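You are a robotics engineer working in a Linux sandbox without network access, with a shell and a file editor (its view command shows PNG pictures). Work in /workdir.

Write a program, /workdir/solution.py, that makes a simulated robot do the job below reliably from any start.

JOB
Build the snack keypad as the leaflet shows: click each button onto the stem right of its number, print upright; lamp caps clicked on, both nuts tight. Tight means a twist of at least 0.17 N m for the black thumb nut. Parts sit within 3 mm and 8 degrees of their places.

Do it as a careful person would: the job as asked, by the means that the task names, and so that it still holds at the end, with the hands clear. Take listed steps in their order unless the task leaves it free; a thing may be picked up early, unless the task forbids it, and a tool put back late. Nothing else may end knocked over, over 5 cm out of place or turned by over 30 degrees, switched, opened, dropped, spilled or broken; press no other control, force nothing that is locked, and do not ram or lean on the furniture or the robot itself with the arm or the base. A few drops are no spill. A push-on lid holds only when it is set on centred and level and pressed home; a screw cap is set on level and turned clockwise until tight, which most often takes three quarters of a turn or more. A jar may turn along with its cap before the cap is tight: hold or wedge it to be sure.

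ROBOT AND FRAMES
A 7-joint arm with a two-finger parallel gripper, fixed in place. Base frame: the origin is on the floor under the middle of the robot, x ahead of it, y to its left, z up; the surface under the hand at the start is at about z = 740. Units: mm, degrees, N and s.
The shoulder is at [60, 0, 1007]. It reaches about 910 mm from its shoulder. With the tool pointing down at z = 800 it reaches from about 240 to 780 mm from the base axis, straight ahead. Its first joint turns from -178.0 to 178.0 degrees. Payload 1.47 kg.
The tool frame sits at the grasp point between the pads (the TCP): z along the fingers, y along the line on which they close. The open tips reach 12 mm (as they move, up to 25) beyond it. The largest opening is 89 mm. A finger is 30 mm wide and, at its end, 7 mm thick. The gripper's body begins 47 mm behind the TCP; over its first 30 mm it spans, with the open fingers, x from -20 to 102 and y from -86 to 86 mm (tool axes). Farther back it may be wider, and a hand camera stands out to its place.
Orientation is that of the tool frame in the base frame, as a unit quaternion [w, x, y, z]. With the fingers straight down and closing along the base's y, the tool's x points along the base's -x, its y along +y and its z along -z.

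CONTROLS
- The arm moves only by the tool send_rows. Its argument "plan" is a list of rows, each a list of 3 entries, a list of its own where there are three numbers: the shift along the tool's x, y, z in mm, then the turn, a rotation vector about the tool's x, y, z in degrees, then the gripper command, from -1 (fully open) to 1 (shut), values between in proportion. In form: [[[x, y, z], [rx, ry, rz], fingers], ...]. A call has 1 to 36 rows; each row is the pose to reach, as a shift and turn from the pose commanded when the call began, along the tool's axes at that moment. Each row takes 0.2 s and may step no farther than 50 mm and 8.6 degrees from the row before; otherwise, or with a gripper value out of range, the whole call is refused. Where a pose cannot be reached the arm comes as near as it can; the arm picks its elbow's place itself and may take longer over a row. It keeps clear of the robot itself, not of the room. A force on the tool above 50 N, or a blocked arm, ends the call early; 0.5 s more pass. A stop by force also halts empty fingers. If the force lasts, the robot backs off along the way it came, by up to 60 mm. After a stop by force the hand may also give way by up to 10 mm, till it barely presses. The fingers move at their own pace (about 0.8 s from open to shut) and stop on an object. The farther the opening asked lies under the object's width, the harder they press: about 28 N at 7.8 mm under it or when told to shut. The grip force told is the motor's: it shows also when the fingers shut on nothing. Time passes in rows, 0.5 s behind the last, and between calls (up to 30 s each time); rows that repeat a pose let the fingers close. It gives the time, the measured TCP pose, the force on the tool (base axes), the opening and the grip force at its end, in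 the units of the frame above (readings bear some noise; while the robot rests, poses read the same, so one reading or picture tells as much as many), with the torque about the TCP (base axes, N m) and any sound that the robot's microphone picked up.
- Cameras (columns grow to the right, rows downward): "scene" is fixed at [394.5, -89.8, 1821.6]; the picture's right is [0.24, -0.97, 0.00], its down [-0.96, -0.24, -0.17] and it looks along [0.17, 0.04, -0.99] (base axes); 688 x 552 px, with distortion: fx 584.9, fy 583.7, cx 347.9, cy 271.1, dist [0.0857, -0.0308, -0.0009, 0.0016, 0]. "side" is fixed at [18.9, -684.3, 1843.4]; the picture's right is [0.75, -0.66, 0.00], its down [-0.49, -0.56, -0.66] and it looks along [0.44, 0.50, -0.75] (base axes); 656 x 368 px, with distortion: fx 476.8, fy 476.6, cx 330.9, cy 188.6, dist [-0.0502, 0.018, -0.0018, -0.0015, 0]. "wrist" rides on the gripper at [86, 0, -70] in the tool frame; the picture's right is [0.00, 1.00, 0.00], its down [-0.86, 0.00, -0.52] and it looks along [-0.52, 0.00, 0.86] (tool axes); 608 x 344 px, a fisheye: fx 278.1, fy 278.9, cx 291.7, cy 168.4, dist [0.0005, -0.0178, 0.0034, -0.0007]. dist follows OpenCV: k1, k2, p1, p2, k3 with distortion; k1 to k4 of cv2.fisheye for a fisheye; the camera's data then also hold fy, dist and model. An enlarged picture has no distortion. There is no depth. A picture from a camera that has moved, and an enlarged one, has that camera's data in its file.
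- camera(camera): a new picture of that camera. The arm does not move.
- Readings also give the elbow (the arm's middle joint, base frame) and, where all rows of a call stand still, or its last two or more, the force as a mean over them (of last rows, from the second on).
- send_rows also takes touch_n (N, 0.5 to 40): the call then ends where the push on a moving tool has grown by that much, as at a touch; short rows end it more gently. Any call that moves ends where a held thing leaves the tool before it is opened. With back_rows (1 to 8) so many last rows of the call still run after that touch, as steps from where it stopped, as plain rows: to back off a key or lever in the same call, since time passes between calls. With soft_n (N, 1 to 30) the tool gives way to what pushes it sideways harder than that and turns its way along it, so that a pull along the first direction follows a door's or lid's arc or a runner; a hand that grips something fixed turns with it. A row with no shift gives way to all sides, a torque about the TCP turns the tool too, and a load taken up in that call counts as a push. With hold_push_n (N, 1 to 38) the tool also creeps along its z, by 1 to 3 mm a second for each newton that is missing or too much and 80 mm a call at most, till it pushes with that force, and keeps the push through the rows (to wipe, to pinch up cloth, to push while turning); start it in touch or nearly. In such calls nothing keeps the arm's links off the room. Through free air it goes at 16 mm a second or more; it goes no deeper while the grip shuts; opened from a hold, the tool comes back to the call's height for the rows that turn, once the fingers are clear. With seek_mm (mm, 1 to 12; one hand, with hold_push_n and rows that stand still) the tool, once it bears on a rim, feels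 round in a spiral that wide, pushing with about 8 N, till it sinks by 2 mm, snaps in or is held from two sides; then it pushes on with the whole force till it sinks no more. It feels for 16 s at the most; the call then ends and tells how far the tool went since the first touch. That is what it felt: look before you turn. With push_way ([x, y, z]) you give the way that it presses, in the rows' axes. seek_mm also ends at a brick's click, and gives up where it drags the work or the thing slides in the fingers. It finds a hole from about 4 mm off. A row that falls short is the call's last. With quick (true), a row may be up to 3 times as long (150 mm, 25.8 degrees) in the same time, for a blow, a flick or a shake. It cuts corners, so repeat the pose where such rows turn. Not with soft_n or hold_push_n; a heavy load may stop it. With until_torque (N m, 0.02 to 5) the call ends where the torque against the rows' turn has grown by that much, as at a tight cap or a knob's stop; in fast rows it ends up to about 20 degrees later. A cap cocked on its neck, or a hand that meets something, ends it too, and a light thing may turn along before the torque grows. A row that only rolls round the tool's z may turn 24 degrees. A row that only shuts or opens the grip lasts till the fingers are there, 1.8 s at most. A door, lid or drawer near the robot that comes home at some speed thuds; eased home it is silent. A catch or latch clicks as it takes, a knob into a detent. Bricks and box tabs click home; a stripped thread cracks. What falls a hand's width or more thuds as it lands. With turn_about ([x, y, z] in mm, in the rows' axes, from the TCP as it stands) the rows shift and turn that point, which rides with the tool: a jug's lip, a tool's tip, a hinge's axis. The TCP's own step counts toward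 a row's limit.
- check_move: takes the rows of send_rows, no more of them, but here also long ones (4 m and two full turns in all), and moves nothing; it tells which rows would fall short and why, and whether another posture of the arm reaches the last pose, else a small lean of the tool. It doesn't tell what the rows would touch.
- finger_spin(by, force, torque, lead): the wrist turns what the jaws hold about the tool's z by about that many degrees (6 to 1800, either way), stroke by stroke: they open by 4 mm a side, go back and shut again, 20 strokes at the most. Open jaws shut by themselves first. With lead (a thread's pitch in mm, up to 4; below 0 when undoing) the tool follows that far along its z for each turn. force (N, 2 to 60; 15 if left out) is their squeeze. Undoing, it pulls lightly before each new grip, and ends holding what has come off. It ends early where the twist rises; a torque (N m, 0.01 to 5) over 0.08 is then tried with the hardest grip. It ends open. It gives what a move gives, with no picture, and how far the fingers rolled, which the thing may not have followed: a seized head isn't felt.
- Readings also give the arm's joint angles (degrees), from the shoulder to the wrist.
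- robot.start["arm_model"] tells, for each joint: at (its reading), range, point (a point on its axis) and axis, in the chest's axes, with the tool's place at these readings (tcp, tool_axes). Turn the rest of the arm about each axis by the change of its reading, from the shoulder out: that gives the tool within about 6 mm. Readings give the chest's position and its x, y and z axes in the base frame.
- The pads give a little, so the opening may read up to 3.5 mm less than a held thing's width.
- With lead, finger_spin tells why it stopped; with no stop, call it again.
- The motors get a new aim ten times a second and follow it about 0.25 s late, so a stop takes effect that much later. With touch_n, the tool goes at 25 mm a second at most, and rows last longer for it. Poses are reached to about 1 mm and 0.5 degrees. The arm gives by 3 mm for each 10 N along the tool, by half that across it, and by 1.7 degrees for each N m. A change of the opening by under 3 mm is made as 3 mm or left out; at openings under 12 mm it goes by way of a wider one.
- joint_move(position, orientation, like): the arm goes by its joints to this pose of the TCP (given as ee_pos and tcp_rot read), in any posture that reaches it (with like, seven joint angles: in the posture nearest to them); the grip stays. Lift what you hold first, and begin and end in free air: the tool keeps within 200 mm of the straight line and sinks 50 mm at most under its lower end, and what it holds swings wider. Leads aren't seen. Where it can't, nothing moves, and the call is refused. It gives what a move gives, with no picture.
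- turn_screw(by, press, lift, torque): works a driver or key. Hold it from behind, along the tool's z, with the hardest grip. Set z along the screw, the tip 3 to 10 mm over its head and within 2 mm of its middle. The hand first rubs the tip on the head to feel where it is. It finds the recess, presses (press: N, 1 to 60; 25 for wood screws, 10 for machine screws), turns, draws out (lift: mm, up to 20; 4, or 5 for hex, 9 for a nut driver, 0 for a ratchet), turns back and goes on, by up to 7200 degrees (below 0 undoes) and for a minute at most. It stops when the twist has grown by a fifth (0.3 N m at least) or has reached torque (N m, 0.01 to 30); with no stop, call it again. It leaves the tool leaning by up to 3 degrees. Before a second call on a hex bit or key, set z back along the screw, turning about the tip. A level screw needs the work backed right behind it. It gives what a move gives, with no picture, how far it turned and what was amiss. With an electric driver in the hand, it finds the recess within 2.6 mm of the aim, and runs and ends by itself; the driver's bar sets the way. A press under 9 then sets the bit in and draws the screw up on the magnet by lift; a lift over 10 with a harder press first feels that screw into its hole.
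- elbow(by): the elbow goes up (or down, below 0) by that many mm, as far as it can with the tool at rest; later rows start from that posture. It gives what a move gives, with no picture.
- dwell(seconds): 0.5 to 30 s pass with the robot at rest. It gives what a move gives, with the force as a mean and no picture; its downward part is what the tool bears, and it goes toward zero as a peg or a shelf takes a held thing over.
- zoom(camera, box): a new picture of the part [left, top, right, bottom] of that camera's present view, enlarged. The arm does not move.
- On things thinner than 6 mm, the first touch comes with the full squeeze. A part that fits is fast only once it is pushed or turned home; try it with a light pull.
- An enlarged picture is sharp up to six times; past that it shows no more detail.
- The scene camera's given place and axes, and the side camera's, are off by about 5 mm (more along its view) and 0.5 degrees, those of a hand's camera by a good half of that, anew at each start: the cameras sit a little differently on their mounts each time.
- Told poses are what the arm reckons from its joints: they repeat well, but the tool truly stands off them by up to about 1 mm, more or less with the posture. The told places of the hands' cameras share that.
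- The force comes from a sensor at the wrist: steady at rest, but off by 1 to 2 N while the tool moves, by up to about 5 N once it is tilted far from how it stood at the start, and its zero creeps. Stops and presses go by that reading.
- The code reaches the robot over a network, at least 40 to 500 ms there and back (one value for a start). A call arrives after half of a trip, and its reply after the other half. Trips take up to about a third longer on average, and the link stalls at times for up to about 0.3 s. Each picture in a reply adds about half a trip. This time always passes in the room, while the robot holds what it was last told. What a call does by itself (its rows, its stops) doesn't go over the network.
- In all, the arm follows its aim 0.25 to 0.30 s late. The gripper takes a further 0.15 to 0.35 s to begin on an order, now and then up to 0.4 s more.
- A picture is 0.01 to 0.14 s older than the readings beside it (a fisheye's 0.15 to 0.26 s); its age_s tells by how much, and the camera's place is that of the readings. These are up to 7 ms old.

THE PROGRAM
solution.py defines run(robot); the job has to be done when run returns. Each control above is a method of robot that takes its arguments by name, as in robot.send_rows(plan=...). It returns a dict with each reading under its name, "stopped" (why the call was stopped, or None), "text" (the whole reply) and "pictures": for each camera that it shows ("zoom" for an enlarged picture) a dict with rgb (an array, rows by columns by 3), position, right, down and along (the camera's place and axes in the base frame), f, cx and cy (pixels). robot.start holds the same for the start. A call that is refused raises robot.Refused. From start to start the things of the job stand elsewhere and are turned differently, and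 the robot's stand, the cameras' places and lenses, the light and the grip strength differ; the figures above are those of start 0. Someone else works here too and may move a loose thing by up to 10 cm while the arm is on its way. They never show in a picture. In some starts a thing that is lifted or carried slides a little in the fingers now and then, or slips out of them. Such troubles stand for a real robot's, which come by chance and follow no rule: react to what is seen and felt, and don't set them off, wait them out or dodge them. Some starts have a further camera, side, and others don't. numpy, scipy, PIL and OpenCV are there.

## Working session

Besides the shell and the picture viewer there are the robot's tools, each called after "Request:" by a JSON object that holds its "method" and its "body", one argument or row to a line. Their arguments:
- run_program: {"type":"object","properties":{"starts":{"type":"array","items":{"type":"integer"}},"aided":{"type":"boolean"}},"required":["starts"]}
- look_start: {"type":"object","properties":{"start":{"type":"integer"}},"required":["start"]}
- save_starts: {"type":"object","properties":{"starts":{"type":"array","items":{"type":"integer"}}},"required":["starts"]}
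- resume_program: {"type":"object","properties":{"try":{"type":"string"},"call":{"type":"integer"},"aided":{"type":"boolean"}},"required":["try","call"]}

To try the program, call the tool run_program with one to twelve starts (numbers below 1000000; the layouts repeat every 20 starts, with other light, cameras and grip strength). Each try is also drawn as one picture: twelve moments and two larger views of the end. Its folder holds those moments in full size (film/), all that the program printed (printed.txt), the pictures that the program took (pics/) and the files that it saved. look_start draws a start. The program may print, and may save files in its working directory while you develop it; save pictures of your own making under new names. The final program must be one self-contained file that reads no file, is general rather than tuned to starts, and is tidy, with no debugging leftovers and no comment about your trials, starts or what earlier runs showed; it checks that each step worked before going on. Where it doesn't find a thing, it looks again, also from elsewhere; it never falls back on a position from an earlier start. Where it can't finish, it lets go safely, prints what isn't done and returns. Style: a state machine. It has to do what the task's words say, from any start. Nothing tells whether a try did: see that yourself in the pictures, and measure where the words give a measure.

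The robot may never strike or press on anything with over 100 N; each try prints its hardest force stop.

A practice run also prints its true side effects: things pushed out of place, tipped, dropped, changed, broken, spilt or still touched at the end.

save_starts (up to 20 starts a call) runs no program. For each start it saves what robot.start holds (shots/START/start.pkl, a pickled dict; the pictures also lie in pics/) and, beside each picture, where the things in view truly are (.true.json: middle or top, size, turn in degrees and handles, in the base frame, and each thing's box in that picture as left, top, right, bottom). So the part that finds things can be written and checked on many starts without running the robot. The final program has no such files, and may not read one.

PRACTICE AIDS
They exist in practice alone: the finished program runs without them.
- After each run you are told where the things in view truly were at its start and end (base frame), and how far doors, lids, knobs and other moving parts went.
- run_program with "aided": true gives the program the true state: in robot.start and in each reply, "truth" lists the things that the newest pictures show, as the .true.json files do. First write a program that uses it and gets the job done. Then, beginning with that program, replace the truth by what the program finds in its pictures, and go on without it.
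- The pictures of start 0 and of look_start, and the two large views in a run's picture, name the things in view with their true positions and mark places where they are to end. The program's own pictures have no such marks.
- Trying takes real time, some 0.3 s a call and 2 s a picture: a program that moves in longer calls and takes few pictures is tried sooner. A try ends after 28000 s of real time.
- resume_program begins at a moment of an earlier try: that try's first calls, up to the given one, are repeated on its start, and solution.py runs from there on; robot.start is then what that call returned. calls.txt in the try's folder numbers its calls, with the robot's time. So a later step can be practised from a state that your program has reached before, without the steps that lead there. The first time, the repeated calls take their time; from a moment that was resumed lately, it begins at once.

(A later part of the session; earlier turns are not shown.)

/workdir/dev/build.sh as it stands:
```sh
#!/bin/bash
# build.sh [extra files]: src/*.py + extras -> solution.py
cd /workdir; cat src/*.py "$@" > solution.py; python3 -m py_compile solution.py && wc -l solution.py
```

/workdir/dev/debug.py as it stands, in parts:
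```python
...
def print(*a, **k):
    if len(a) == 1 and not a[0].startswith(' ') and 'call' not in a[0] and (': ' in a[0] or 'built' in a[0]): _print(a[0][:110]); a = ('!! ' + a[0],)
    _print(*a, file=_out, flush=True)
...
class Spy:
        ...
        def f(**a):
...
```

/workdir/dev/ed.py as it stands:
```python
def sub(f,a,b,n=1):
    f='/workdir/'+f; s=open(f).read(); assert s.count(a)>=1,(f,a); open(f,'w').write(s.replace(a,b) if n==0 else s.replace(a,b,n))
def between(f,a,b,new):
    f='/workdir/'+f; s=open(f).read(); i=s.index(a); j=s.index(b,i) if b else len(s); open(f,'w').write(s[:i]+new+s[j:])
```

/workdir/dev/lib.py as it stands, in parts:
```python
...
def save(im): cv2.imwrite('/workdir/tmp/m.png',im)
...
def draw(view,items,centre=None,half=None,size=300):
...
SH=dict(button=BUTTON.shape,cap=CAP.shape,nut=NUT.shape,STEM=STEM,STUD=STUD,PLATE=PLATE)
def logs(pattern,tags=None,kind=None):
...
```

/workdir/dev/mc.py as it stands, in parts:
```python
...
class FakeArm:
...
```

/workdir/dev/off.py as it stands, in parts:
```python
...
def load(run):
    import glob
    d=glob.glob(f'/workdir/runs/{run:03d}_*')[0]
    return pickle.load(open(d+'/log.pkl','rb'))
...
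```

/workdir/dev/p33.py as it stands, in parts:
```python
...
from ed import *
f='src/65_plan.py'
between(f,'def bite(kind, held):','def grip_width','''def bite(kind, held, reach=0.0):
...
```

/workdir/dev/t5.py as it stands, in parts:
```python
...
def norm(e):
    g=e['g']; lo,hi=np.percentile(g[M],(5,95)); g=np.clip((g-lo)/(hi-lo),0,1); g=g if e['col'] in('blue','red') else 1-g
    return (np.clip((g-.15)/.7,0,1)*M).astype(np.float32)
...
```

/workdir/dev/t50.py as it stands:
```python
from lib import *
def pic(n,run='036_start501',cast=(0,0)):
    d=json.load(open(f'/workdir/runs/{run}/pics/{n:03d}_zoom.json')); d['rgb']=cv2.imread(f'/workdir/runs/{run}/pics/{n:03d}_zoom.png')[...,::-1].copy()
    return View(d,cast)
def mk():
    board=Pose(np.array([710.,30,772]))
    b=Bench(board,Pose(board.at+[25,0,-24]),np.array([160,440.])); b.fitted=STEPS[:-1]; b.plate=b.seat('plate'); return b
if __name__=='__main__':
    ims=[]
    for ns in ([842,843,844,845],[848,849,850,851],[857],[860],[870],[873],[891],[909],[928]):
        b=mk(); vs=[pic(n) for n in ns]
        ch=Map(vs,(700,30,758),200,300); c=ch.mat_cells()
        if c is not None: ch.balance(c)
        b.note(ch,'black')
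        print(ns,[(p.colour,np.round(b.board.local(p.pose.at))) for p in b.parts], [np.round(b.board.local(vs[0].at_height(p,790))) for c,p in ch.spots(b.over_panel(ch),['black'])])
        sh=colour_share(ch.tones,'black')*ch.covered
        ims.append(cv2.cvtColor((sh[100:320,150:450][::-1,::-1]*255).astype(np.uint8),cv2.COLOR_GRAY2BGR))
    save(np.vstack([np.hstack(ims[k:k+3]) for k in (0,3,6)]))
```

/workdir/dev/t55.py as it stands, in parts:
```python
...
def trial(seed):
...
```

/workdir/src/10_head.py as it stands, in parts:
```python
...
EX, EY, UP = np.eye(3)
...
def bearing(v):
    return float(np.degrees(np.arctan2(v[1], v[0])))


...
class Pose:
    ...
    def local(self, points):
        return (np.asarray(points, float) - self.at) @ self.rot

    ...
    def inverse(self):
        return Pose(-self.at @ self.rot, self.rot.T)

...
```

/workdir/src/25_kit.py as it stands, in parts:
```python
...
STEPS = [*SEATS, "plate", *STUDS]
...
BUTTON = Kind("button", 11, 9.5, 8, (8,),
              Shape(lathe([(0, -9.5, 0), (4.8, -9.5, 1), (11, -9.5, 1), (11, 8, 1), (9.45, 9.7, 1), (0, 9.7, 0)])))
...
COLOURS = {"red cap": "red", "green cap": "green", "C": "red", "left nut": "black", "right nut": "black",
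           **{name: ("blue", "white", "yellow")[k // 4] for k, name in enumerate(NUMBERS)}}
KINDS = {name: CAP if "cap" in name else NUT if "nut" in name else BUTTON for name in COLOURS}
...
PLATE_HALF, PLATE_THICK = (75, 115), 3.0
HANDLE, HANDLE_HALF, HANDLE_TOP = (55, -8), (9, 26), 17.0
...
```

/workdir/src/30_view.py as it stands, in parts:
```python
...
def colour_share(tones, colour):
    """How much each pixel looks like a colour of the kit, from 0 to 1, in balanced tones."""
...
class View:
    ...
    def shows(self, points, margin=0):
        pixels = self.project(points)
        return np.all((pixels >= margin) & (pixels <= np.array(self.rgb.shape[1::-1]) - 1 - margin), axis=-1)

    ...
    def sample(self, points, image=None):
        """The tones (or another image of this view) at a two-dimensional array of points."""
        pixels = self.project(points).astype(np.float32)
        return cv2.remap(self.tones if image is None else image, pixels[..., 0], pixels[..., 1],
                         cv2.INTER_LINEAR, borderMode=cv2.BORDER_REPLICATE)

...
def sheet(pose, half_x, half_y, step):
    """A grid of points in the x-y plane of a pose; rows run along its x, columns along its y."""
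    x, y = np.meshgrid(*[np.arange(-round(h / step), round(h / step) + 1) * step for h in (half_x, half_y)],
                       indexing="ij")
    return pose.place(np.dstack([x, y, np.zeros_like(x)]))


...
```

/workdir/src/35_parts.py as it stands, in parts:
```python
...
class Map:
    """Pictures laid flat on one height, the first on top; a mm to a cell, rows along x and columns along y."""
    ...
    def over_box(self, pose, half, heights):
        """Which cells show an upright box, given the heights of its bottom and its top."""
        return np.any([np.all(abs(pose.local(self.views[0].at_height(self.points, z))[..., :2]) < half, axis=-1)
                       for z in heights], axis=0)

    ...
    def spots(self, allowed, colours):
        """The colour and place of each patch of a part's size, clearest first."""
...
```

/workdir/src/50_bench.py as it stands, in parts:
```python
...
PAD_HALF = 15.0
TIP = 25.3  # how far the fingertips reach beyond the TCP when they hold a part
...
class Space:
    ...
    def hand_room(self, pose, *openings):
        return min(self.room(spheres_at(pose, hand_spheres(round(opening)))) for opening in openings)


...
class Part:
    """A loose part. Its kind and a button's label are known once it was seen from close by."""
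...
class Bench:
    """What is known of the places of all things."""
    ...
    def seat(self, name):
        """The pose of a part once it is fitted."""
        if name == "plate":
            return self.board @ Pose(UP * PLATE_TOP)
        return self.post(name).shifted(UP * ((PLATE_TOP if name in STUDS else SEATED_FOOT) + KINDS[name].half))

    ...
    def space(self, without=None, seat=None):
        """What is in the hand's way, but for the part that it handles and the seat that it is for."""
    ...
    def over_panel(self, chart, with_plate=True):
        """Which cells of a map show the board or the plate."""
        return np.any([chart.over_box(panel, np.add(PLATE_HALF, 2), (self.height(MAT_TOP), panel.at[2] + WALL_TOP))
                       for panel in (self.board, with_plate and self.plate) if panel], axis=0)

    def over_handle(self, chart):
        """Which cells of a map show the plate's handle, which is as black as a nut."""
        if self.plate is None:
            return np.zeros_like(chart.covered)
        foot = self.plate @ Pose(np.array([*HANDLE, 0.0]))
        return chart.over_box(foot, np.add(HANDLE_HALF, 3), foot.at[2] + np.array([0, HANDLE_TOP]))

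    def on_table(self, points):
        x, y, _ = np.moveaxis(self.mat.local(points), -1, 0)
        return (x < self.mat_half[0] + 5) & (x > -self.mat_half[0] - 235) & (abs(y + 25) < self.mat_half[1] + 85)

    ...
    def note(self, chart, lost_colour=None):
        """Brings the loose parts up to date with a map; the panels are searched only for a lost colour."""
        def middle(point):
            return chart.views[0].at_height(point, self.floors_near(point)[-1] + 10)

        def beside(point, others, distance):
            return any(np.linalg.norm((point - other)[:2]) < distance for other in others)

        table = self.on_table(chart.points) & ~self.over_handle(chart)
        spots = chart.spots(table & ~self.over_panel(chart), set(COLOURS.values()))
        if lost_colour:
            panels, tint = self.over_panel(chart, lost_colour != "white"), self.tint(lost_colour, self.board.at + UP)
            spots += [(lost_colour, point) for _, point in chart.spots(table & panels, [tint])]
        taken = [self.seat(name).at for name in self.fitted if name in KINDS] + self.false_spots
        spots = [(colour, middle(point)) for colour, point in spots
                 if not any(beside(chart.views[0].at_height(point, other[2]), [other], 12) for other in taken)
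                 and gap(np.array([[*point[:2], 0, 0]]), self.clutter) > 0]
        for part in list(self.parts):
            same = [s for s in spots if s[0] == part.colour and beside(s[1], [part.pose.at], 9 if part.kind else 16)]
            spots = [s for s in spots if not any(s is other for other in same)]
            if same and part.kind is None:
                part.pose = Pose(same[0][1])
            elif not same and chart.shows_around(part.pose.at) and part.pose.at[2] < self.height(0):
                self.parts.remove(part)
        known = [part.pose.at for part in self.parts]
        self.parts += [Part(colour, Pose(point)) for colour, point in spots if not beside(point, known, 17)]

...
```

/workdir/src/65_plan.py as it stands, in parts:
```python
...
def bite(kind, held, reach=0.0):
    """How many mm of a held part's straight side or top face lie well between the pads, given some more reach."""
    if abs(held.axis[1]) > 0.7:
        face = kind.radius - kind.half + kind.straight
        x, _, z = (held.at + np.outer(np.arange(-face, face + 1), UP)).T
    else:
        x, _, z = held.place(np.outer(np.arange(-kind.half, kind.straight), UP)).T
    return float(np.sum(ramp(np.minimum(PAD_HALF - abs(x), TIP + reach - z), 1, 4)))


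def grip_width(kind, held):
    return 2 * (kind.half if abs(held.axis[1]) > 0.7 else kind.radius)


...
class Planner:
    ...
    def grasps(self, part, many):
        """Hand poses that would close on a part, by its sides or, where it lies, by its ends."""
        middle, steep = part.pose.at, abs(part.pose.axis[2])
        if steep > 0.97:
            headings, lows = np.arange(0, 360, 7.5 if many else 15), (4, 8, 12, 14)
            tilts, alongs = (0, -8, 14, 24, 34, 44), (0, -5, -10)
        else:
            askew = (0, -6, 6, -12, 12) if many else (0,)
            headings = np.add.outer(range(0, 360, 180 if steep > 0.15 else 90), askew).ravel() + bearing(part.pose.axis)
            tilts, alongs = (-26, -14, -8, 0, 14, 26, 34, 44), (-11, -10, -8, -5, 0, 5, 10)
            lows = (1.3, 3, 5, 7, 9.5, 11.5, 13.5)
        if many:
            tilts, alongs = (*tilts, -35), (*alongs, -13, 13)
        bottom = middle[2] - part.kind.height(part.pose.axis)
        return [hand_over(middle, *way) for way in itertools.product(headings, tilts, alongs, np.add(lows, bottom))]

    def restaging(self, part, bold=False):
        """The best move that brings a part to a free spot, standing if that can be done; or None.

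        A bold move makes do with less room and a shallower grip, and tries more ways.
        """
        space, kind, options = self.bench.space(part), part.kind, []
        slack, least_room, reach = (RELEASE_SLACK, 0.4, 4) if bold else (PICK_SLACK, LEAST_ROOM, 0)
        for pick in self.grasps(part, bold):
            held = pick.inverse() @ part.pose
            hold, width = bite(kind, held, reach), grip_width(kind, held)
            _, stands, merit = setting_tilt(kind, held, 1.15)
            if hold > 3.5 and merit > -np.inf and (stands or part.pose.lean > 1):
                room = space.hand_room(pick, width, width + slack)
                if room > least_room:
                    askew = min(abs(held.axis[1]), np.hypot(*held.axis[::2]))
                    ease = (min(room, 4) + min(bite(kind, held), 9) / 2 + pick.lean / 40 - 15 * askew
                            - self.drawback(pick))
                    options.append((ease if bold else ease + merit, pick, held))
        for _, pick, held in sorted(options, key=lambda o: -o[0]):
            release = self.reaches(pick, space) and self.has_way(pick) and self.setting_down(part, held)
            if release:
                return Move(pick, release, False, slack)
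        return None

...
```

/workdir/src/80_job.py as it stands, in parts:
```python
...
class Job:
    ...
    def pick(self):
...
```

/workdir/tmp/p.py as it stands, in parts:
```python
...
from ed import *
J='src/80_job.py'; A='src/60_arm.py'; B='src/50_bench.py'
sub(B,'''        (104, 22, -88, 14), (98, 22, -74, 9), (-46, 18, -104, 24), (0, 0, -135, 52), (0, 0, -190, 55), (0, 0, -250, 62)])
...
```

```bash
cd /workdir; cp -r src keep/src_041; awk '/=== DROPPED 7/{f=1} f' runs/041_start506/dbg.txt | grep -E "===|locate|move|!!|seen|held|parts" | cut -c1-260 | head -24; cd dev; cat > t57.py <<'E'
from t50 import *
import re,os
T={502:(618,-19,781),504:(644,-32,781),508:(611,42,783),509:(646,-31,783)}
ims=[]
for s,t in T.items():
    e=[e for e in logs(f'041_start{s}',('locate',)) if np.linalg.norm(e['pose'].at[:2]-t[:2])<8 and e['pose'].at[2]>770][-1]
    print(s,e['label'],Pose(*e['board']).local(e['pose'].at),e['pose'].lean,bearing(e['pose'].axis),e['match'])
    ims+=[draw(v,[(SH[e['kind']],e['pose'])],size=250) for v in e['views'][:2]]
top=np.hstack(ims)
s,t=506,(622,93,783)
run=f'041_start{s}'; L=pickle.load(open(f'/workdir/runs/{run}/log.pkl','rb')); e=[q for q in L if q['tag']=='locate'][-1]
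board=Pose(*e['board']); wc=e['views'][0]['cast']
sc=np.array(eval(re.findall(r"'scene': array\((\[.*?\])\)",open(f'/workdir/runs/{run}/dbg.txt').read())[-1]))
ns=sorted(int(f[:-10]) for f in os.listdir(f'/workdir/runs/{run}/pics') if f.endswith('_zoom.json')); row=[]; row2=[]; nw=0; nsx=0
for n in ns[-60:]:
    d=json.load(open(f'/workdir/runs/{run}/pics/{n:03d}_zoom.json')); scene=d['position'][2]>1500
    if d['f']>1500 and not scene: continue
    v=pic(n,run,sc if scene else wc)
    if not v.shows(np.array(t,float),30) or (nsx>=4 if scene else nw>=4): continue
    nsx+=scene; nw+=not scene
    ch=Map([v],board.at+UP*10,85,124.5); sp=ch.spots(ch.over_box(board,np.add(PLATE_HALF,0),[782]),['white'])
    print(s,n,'scene' if scene else 'wrist',[int(np.linalg.norm((p-t)[:2])) for c,p in sp], np.median(v.sample(sheet(Pose(np.array(t,float)+UP*8),6,6,1)).reshape(-1,3),0))
    row.append(cv2.resize(cv2.cvtColor((colour_share(ch.tones,'white')*ch.covered*255).astype(np.uint8)[::-1,::-1],cv2.COLOR_GRAY2BGR),(250,170)))
    row2.append(cv2.resize(v.sample(ch.points,v.rgb)[::-1,::-1,::-1],(250,170)))
save(np.vstack([top,np.hstack((row+[0*row[0]]*8)[:8]),np.hstack((row2+[0*row[0]]*8)[:8])]))
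E
python3 t57.py
```

```text
=== DROPPED 7 [-36.99  60.82  84.02]
!! 7: dropped on purpose
   parts [('yellow', 628, -200), ('yellow', 684, -143), ('yellow', 752, -234), ('yellow', 574, -133), ('white', 659, -336), ('black', 819, -14), ('black', 527, 431)] plate [705.1 316.4 765. ] lean0.0 yaw-0 ax-131 clutter [[674.0, -532.0, 810.0, 57.0, 114.0, 5.
   locate white button 8 [ 657.1 -332.6  757.5] lean0.0 yaw174 ax-8 [0.92 0.87]
   parts [('yellow', 628, -200), ('yellow', 684, -143), ('yellow', 752, -234), ('yellow', 574, -133), ('white', 657, -333), ('black', 819, -14), ('black', 527, 431)] plate [705.1 316.4 765. ] lean0.0 yaw-0 ax-131 clutter [[674.0, -532.0, 810.0, 57.0, 114.0, 5.
   parts [('yellow', 627, -197), ('yellow', 685, -143), ('yellow', 751, -231), ('yellow', 571, -132), ('white', 657, -333), ('black', 818, -13), ('black', 527, 429)] plate [705.1 316.4 765. ] lean0.0 yaw-0 ax-131 clutter [[674.0, -532.0, 810.0, 57.0, 114.0, 5.
   parts [('yellow', 628, -200), ('yellow', 684, -143), ('yellow', 752, -234), ('yellow', 574, -133), ('white', 657, -333), ('black', 819, -14), ('black', 527, 431)] plate [705.1 316.4 765. ] lean0.0 yaw-0 ax-132 clutter [[674.0, -532.0, 810.0, 57.0, 114.0, 5.
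   parts [('yellow', 628, -200), ('yellow', 684, -143), ('yellow', 752, -234), ('yellow', 574, -133), ('white', 657, -333), ('black', 819, -14), ('black', 527, 431)] plate [705.1 316.4 765. ] lean0.0 yaw-0 ax-131 clutter [[674.0, -531.0, 810.0, 56.0, 114.0, 5.
   parts [('yellow', 627, -198), ('yellow', 685, -143), ('yellow', 751, -231), ('yellow', 572, -132), ('white', 657, -333), ('black', 817, -14), ('black', 527, 429)] plate [705.1 316.4 765. ] lean0.0 yaw-0 ax-131 clutter [[674.0, -531.0, 810.0, 56.0, 114.0, 5.
   parts [('yellow', 628, -200), ('yellow', 684, -143), ('yellow', 752, -234), ('yellow', 574, -133), ('white', 657, -333), ('black', 819, -14), ('black', 527, 431)] plate [705.1 316.4 765. ] lean0.0 yaw-0 ax-131 clutter [[674.0, -531.0, 810.0, 56.0, 114.0, 5.
   parts [('yellow', 628, -200), ('yellow', 684, -143), ('yellow', 752, -234), ('yellow', 574, -132), ('white', 657, -333), ('black', 819, -14), ('black', 527, 431)] plate [705.1 316.4 765. ] lean0.0 yaw-0 ax-132 clutter [[674.0, -531.0, 810.0, 56.0, 114.0, 5.
   parts [('yellow', 627, -197), ('yellow', 685, -143), ('yellow', 751, -231), ('yellow', 570, -132), ('white', 657, -333), ('black', 817, -14), ('black', 527, 429)] plate [705.1 316.4 765. ] lean0.0 yaw-0 ax-132 clutter [[674.0, -531.0, 810.0, 56.0, 114.0, 5.
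!! 7: too many tries to search
502 11 [8.09 0.7  9.5 ] 2.561320938754782e-06 -105.69191251783386 (1.0586025749472188, 0.730624619484357)
504 7 [33.36 38.17  9.5 ] 9.507220963046152e-06 -54.11094622030185 (0.989493424001895, 0.8888002867859304)
508 None [  3.1 -37.6  11. ] 89.99999208737601 140.76586300985414 (0.9411209138228324, 0.7417819142814789, 0.7199036120115082)
509 None [35.61 39.18 11.  ] 89.99999985455021 -26.33777467336918 (0.8884979065056159, 0.6837838039630355, 0.6742139446974226)
506 778 scene [52, 23] [0.46 0.1  0.02]
506 787 wrist [51] [-1.14  0.12  0.  ]
506 802 wrist [22, 54] [0.42 0.1  0.01]
506 821 scene [52, 23] [0.46 0.1  0.02]
506 827 scene [52, 23] [0.46 0.1  0.02]
506 836 wrist [51] [-1.12  0.12  0.  ]
506 851 wrist [22, 54] [0.42 0.1  0.02]
506 870 scene [52, 23] [0.46 0.1  0.02]
```

View /workdir/tmp/m.png

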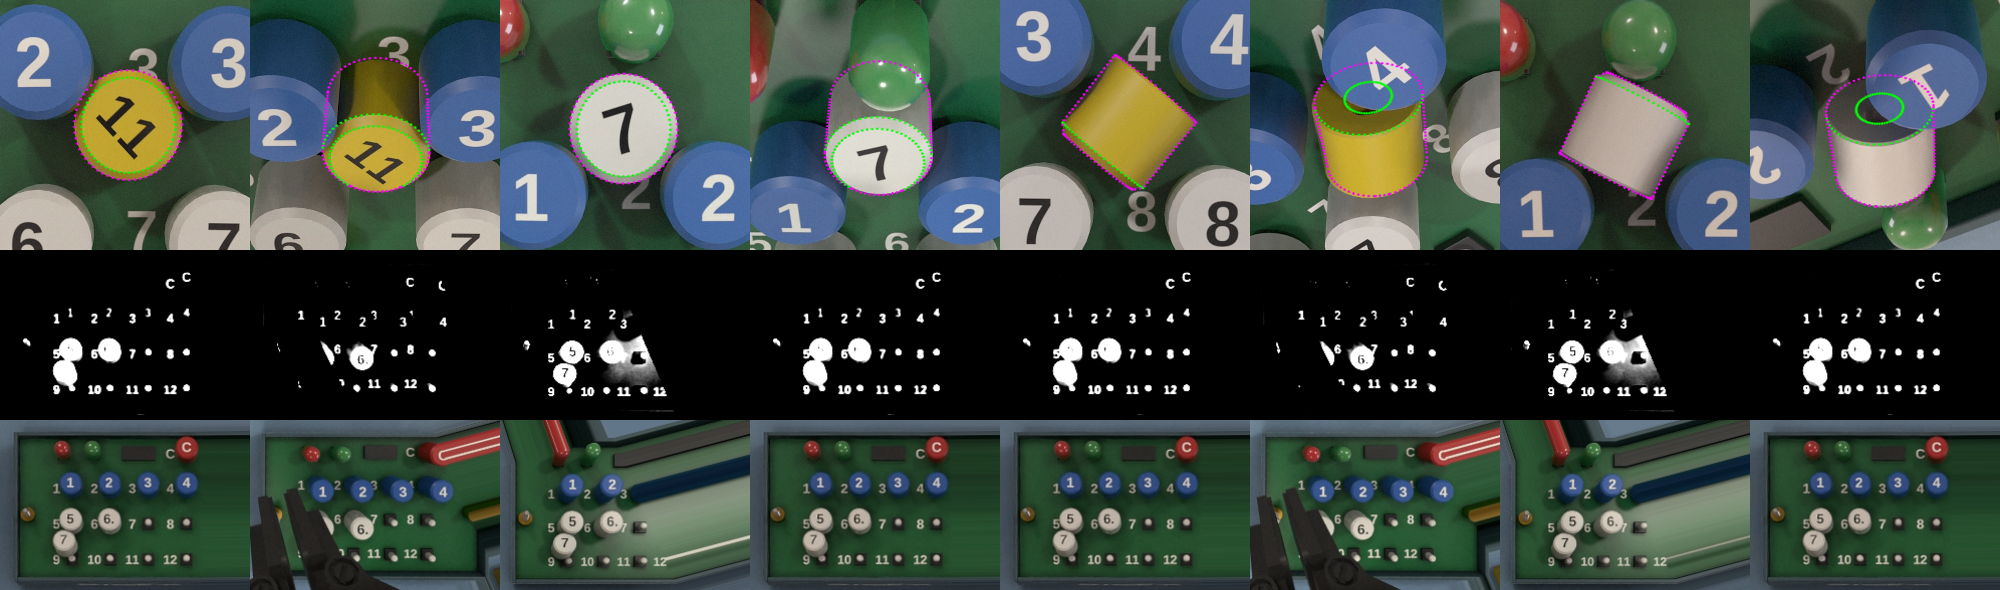

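```bash
cd /workdir; python3 - <<'E'
import sys; sys.path.insert(0,'dev')
from ed import *
between('src/50_bench.py','    def over_handle(self','    def on_table(',
'''    def over_alike(self, chart, colour):
        """Which cells of a map show what could be taken for a lost part: fitted ones, and the plate's black handle."""
        boxes = [(self.seat(name), KINDS[name].radius, KINDS[name].half)
                 for name in self.fitted if COLOURS.get(name) == colour]
        if self.plate:
            boxes.append((self.plate @ Pose(np.array([*HANDLE, HANDLE_TOP / 2])), np.add(HANDLE_HALF, 3), HANDLE_TOP / 2))
        return np.any([chart.over_box(pose, half, (pose.at[2] - rise, pose.at[2] + rise))
                       for pose, half, rise in boxes], axis=0)

''')
sub('src/50_bench.py','table = self.on_table(chart.points) & ~self.over_handle(chart)','table = self.on_table(chart.points)')
sub('src/50_bench.py','''            panels, tint = self.over_panel(chart, lost_colour != "white"), self.tint(lost_colour, self.board.at + UP)
''','''            panels = self.over_panel(chart, lost_colour != "white") & ~self.over_alike(chart, lost_colour)
            tint = self.tint(lost_colour, self.board.at + UP)
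''')
sub('src/50_bench.py','''            boxes.append((self.plate @ Pose(np.array([*HANDLE, HANDLE_TOP / 2])), np.add(HANDLE_HALF, 3), HANDLE_TOP / 2))
''','''            handle = self.plate @ Pose(np.array([*HANDLE, HANDLE_TOP / 2]))
            boxes.append((handle, np.add(HANDLE_HALF, 3), HANDLE_TOP / 2))
''')
sub('src/65_plan.py','np.minimum(PAD_HALF - abs(x), TIP + reach - z), 1, 4)','np.minimum(PAD_HALF - abs(x), TIP - z) + reach, 1, 4)')
sub('src/65_plan.py','(ease if bold else ease + merit, pick, held)','(ease + (min(hold, 7) if bold else merit), pick, held)')
sub('src/65_plan.py','(4, 8, 12, 14)','(4, 8, 12, 14, 15.5)')
sub('src/65_plan.py','(1.3, 3, 5, 7, 9.5, 11.5, 13.5)','(1.3, 3, 5, 7, 9.5, 11.5, 13.5, 16)')
E
cd dev; cat > t58.py <<'E'
from t55 import *
from t50 import pic
import re
T={502:((618,-19,781),13),504:((644,-32,781),9),508:((611,42,783),13),509:((646,-31,783),9)}
for s,(t,k) in T.items():
    L=pickle.load(open(f'/workdir/runs/041_start{s}/log.pkl','rb'))
    e=[q for q in L if q['tag']=='locate' and np.linalg.norm(q['pose'][0]-t)<8][-1]
    b=Bench(Pose(*e['board']),Pose(*e['mat']),e['mat_half']); b.fitted=STEPS[:k]; p=Part(e['colour'],Pose(*e['pose']),BUTTON,None); b.parts=[p]
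    t0=time.time(); m=Planner(FakeArm(),b).restaging(p,True); h=m and m.pick.inverse()@p.pose
    print(s,b.board.local(p.pose.at),round(p.pose.lean),round(bearing(p.pose.axis)),m and (h.at,h.axis,round(m.pick.yaw),round(180-m.pick.lean),round(bite(BUTTON,h),1),round(bite(BUTTON,h,4),1),b.space(p).hand_room(m.pick,grip_width(BUTTON,h)+5)),round(time.time()-t0,1))
run='041_start506'; L=pickle.load(open(f'/workdir/runs/{run}/log.pkl','rb')); e=[q for q in L if q['tag']=='locate'][-1]
sc=np.array(eval(re.findall(r"'scene': array\((\[.*?\])\)",open(f'/workdir/runs/{run}/dbg.txt').read())[-1]))
for n,c in ((778,sc),(802,e['views'][0]['cast']),(787,e['views'][0]['cast'])):
    b=Bench(Pose(*e['board']),Pose(*e['mat']),e['mat_half']); b.fitted=STEPS[:9]
    b.note(Map([pic(n,run,c)],b.board.at-UP*14,120,160),'white'); print(n,[(p.colour,np.round(b.board.local(p.pose.at))) for p in b.parts])
b=Bench(Pose(*e['board']),Pose(*e['mat']),e['mat_half']); b.note(Map([pic(778,run,sc)],b.board.at-UP*14,120,160),'red'); print(len(b.parts))
for s in (13,51,55,57,72,78,84): print(s,trial(s))
E
OMP_NUM_THREADS=1 python3 t58.py; python3 t50.py | cut -c1-120; grep -n "" ../runs/036_start501/calls.txt | sed -n 600,672p | awk '{printf "%s:%s ", $1,$4}' | sed 's/[0-9]*:\([0-9]*:\)/\1/g'
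```

```text
502 [8.09 0.7  9.5 ] 0 -106 None 2.4
504 [33.36 38.17  9.5 ] 0 -54 None 2.4
508 [  3.1 -37.6  11. ] 90 141 None 4.7
509 [35.61 39.18 11.  ] 90 -26 None 4.8
778 [('white', array([-39.,  59.,  10.]))]
802 [('white', array([-40.,  60.,  10.])), ('white', array([-12., -12.,  10.]))]
787 [('black', array([-110.,  115.,  -14.])), ('black', array([-112.,   91.,  -14.])), ('black', array([-118.,   30.,  -14.]))]
2
13 (('stand', 'bold'), np.int64(13), array([ 38., -71.,  10.]), 0, 3.5)
51 (('stand', 'bold'), np.int64(14), array([37., 40., 10.]), 0, 3.5)
55 (('stand', 'bold'), np.int64(12), array([-32.,  -1.,  10.]), 0, 3.3)
57 (('stand', 'bold'), np.int64(10), array([-2., 76., 10.]), 0, 3.3)
72 (('stand', 'NONE'), np.int64(12), array([  9., -76.,  10.]), 0, 2.9)
78 (('lie', 'bold'), np.int64(7), array([  2., -35.,  11.]), -24, 5.6)
84 (('lie', 'NONE'), np.int64(11), array([-33.,  40.,  11.]), -42, 5.3)
[842, 843, 844, 845] [('black', array([195., 147., -22.])), ('black', array([ 4., -4., 20.]))] [array([ -6., 100.,  18.]
[848, 849, 850, 851] [('black', array([195., 146., -22.])), ('black', array([ 4., -4., 20.]))] [array([ -6., 100.,  18.]
[857] [('black', array([-87., 102., -14.]))] [array([-65., 104.,  18.]), array([53., 17., 18.])]
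[860] [] [array([ 55., -28.,  18.])]
[870] [('black', array([-214., -108.,  -22.])), ('black', array([-204.,  -60.,  -22.]))] [array([ 48., -18.,  18.])]
[873] [('black', array([-214.,  110.,  -22.])), ('black', array([-212.,   59.,  -22.])), ('black', array([-3.,  3., 20.]
[891] [] [array([-9., 98., 18.])]
[909] [] [array([ -9., 104.,  18.])]
[928] [('black', array([-10., 124., -14.])), ('black', array([-89., 105., -14.]))] [array([-67., 107.,  18.]), array([53
600:send_rows 601:joint_move 602:dwell 603:zoom 604:zoom 605:send_rows 606:send_rows 607:send_rows 608:joint_move 609:dwell 610:send_rows 611:zoom 612:send_rows 613:send_rows 614:send_rows 615:send_rows 616:send_rows 617:zoom 618:send_rows 619:send_rows 620:send_rows 621:send_rows 622:zoom 623:send_rows 624:joint_move 625:dwell 626:send_rows 627:zoom 628:zoom 629:send_rows 630:send_rows 631:send_rows 632:joint_move 633:dwell 634:send_rows 635:zoom 636:send_rows 637:send_rows 638:send_rows 639:send_rows 640:send_rows 641:zoom 642:send_rows 643:send_rows 644:send_rows 645:send_rows 646:zoom 647:send_rows 648:send_rows 649:send_rows 650:joint_move 651:dwell 652:send_rows 653:zoom 654:zoom 655:send_rows 656:send_rows 657:send_rows 658:send_rows 659:joint_move 660:dwell 661:zoom 662:send_rows 663:send_rows 664:send_rows 665:send_rows 666:zoom 667:send_rows 668:send_rows 669:send_rows 670:send_rows 671:zoom 672:joint_move 
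```

```bash
cd /workdir; bash dev/build.sh; python3 -m py_compile solution.py && echo compiled; wc -l solution.py; awk 'length>120' solution.py | wc -l; grep -n -i -E "debug|open\(|truth|imwrite|\.save|pickle|start [0-9]|trial" solution.py; ls keep
```

```text
1882 solution.py
compiled
1882 solution.py
0
solution_034.py
solution_036.py
src_020
src_023
src_024
src_027
src_030
src_032
src_033
src_035
src_036
src_037
src_041
```

```bash
cd /workdir; cp solution.py keep/solution_042.py; rm -rf keep/src_042; cp -r src keep/src_042; grep -n "#" solution.py | head -80; python3 -m pyflakes solution.py 2>&1 | head; tail -60 solution.py
```

```text
21:# ---------------------------------------------------------------- geometry
89:# ---------------------------------------------------------------- shapes
148:# ---------------------------------------------------------------- the kit
149:# Places are in the frame of the circuit board's top face: x toward its top row, y to the left.
175:    half: float      # half its height
176:    straight: float  # its side is straight up to here
177:    lifts: tuple     # how far over its foot the fingertips may end when it is fitted
211:# The plate's frame is the board's, raised to the plate's top face.
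229:# The outlines of the prints, as right,up corners in tenths of a mm; a slash starts a new loop.
266:# ---------------------------------------------------------------- pictures
415:# ---------------------------------------------------------------- finding and reading parts
660:# ---------------------------------------------------------------- finding the board
684:# ---------------------------------------------------------------- what is in the way
687:TIP = 25.3  # how far the fingertips reach beyond the TCP when they hold a part
909:# ---------------------------------------------------------------- the arm
1124:# ---------------------------------------------------------------- planning
1176:    slack: float = PICK_SLACK  # how much wider than the part the fingers come down
1182:        self.troubles = []  # hand poses at which something went wrong in this step
1363:# ---------------------------------------------------------------- the job
1368:TIGHT, TOP_UP = 0.21, 0.27  # N m: a nut must reach the first; it gets the second if the fingers hold
1370:# How often a state may be entered for one step before the job is given up.
1383:        self.fast = False  # whether the part last taken has clicked on or come tight
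1412:    # ---- helpers
1486:    # ---- states: finding the way about
1492:        for _ in range(2):  # with the colour cast taken out, more of the mat may show
1564:    # ---- states: caps, buttons and nuts
1784:    # ---- states: the plate
1848:    # ---- states: trouble and the end
python3.13: No module named pyflakes

    def lay_plate(self):
        """Measures the plate in the fingers, in which it may have swung, and lowers it over buttons and studs."""
        arm, seat = self.arm, self.bench.seat("plate")
        self.planner.travel((seat @ self.held.inverse()).shifted(UP * HOVER))
        self.check_hold()
        plate, grip = arm.pose @ self.held, np.array([*HANDLE, HANDLE_TOP / 2])
        swung = [plate @ Pose(grip, turn(EY * angle)) @ Pose(-grip) for angle in range(-21, 7, 3)]
        seen = measure_plate(self.plate_views(plate), swung)
        if seen is None:
            raise Setback("it is not made out in the fingers")
        self.held = arm.pose.inverse() @ seen
        self.move.release = seat @ self.held.inverse()
        arm.move(self.move.release.shifted(UP * HOVER))
        self.settle_on(STUD_TOP - PLATE_TOP + PLATE_THICK, 2)
        self.let_go(4)
        self.bench.plate = seat
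        return self.find_plate

    def put_back_plate(self):
        self.planner.travel(self.move.pick.shifted(UP * HOVER))
        self.arm.line(self.move.pick.shifted(-UP * 3), step=3, touch_n=4)
        self.let_go(6)
        return self.search

    # ---- states: trouble and the end

    def recover(self):
        """Gets the hand clear and takes the step up again from what is then seen."""
        if not self.calibrated:
            return self.find_board
        self.planner.troubles.append(self.arm.pose)
        if not self.holding:
            self.let_go(6)
            if self.part not in self.bench.parts:
                return self.search
            if self.part.kind is None:
                self.bench.parts.remove(self.part)
            self.part.kind = self.part.label = None
        elif not self.pull_lightly():
            return self.search if self.name == "plate" else self.verify
        return self.refind_board if self.setbacks % 3 == REFIND_AT else self.next_step

    def give_up(self):
        """Lowers what the hand holds until it rests, lets go and says what is left."""
        with contextlib.suppress(Setback, self.robot.Refused):
            if self.holding:
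                self.arm.line(self.arm.pose.shifted(UP * (TABLE_HEIGHT - self.arm.pose.at[2])), step=10, touch_n=3)
            self.let_go(8)
        print("Not done:", ", ".join(self.faults + self.left_to_do))
        return None

    def finish(self):
        self.arm.line(self.planner.raised(self.arm.pose, 100))
        print("Not done: " + ", ".join(self.faults) if self.faults else "The keypad is built.")
        return None


def run(robot):
    Job(robot).run()
```

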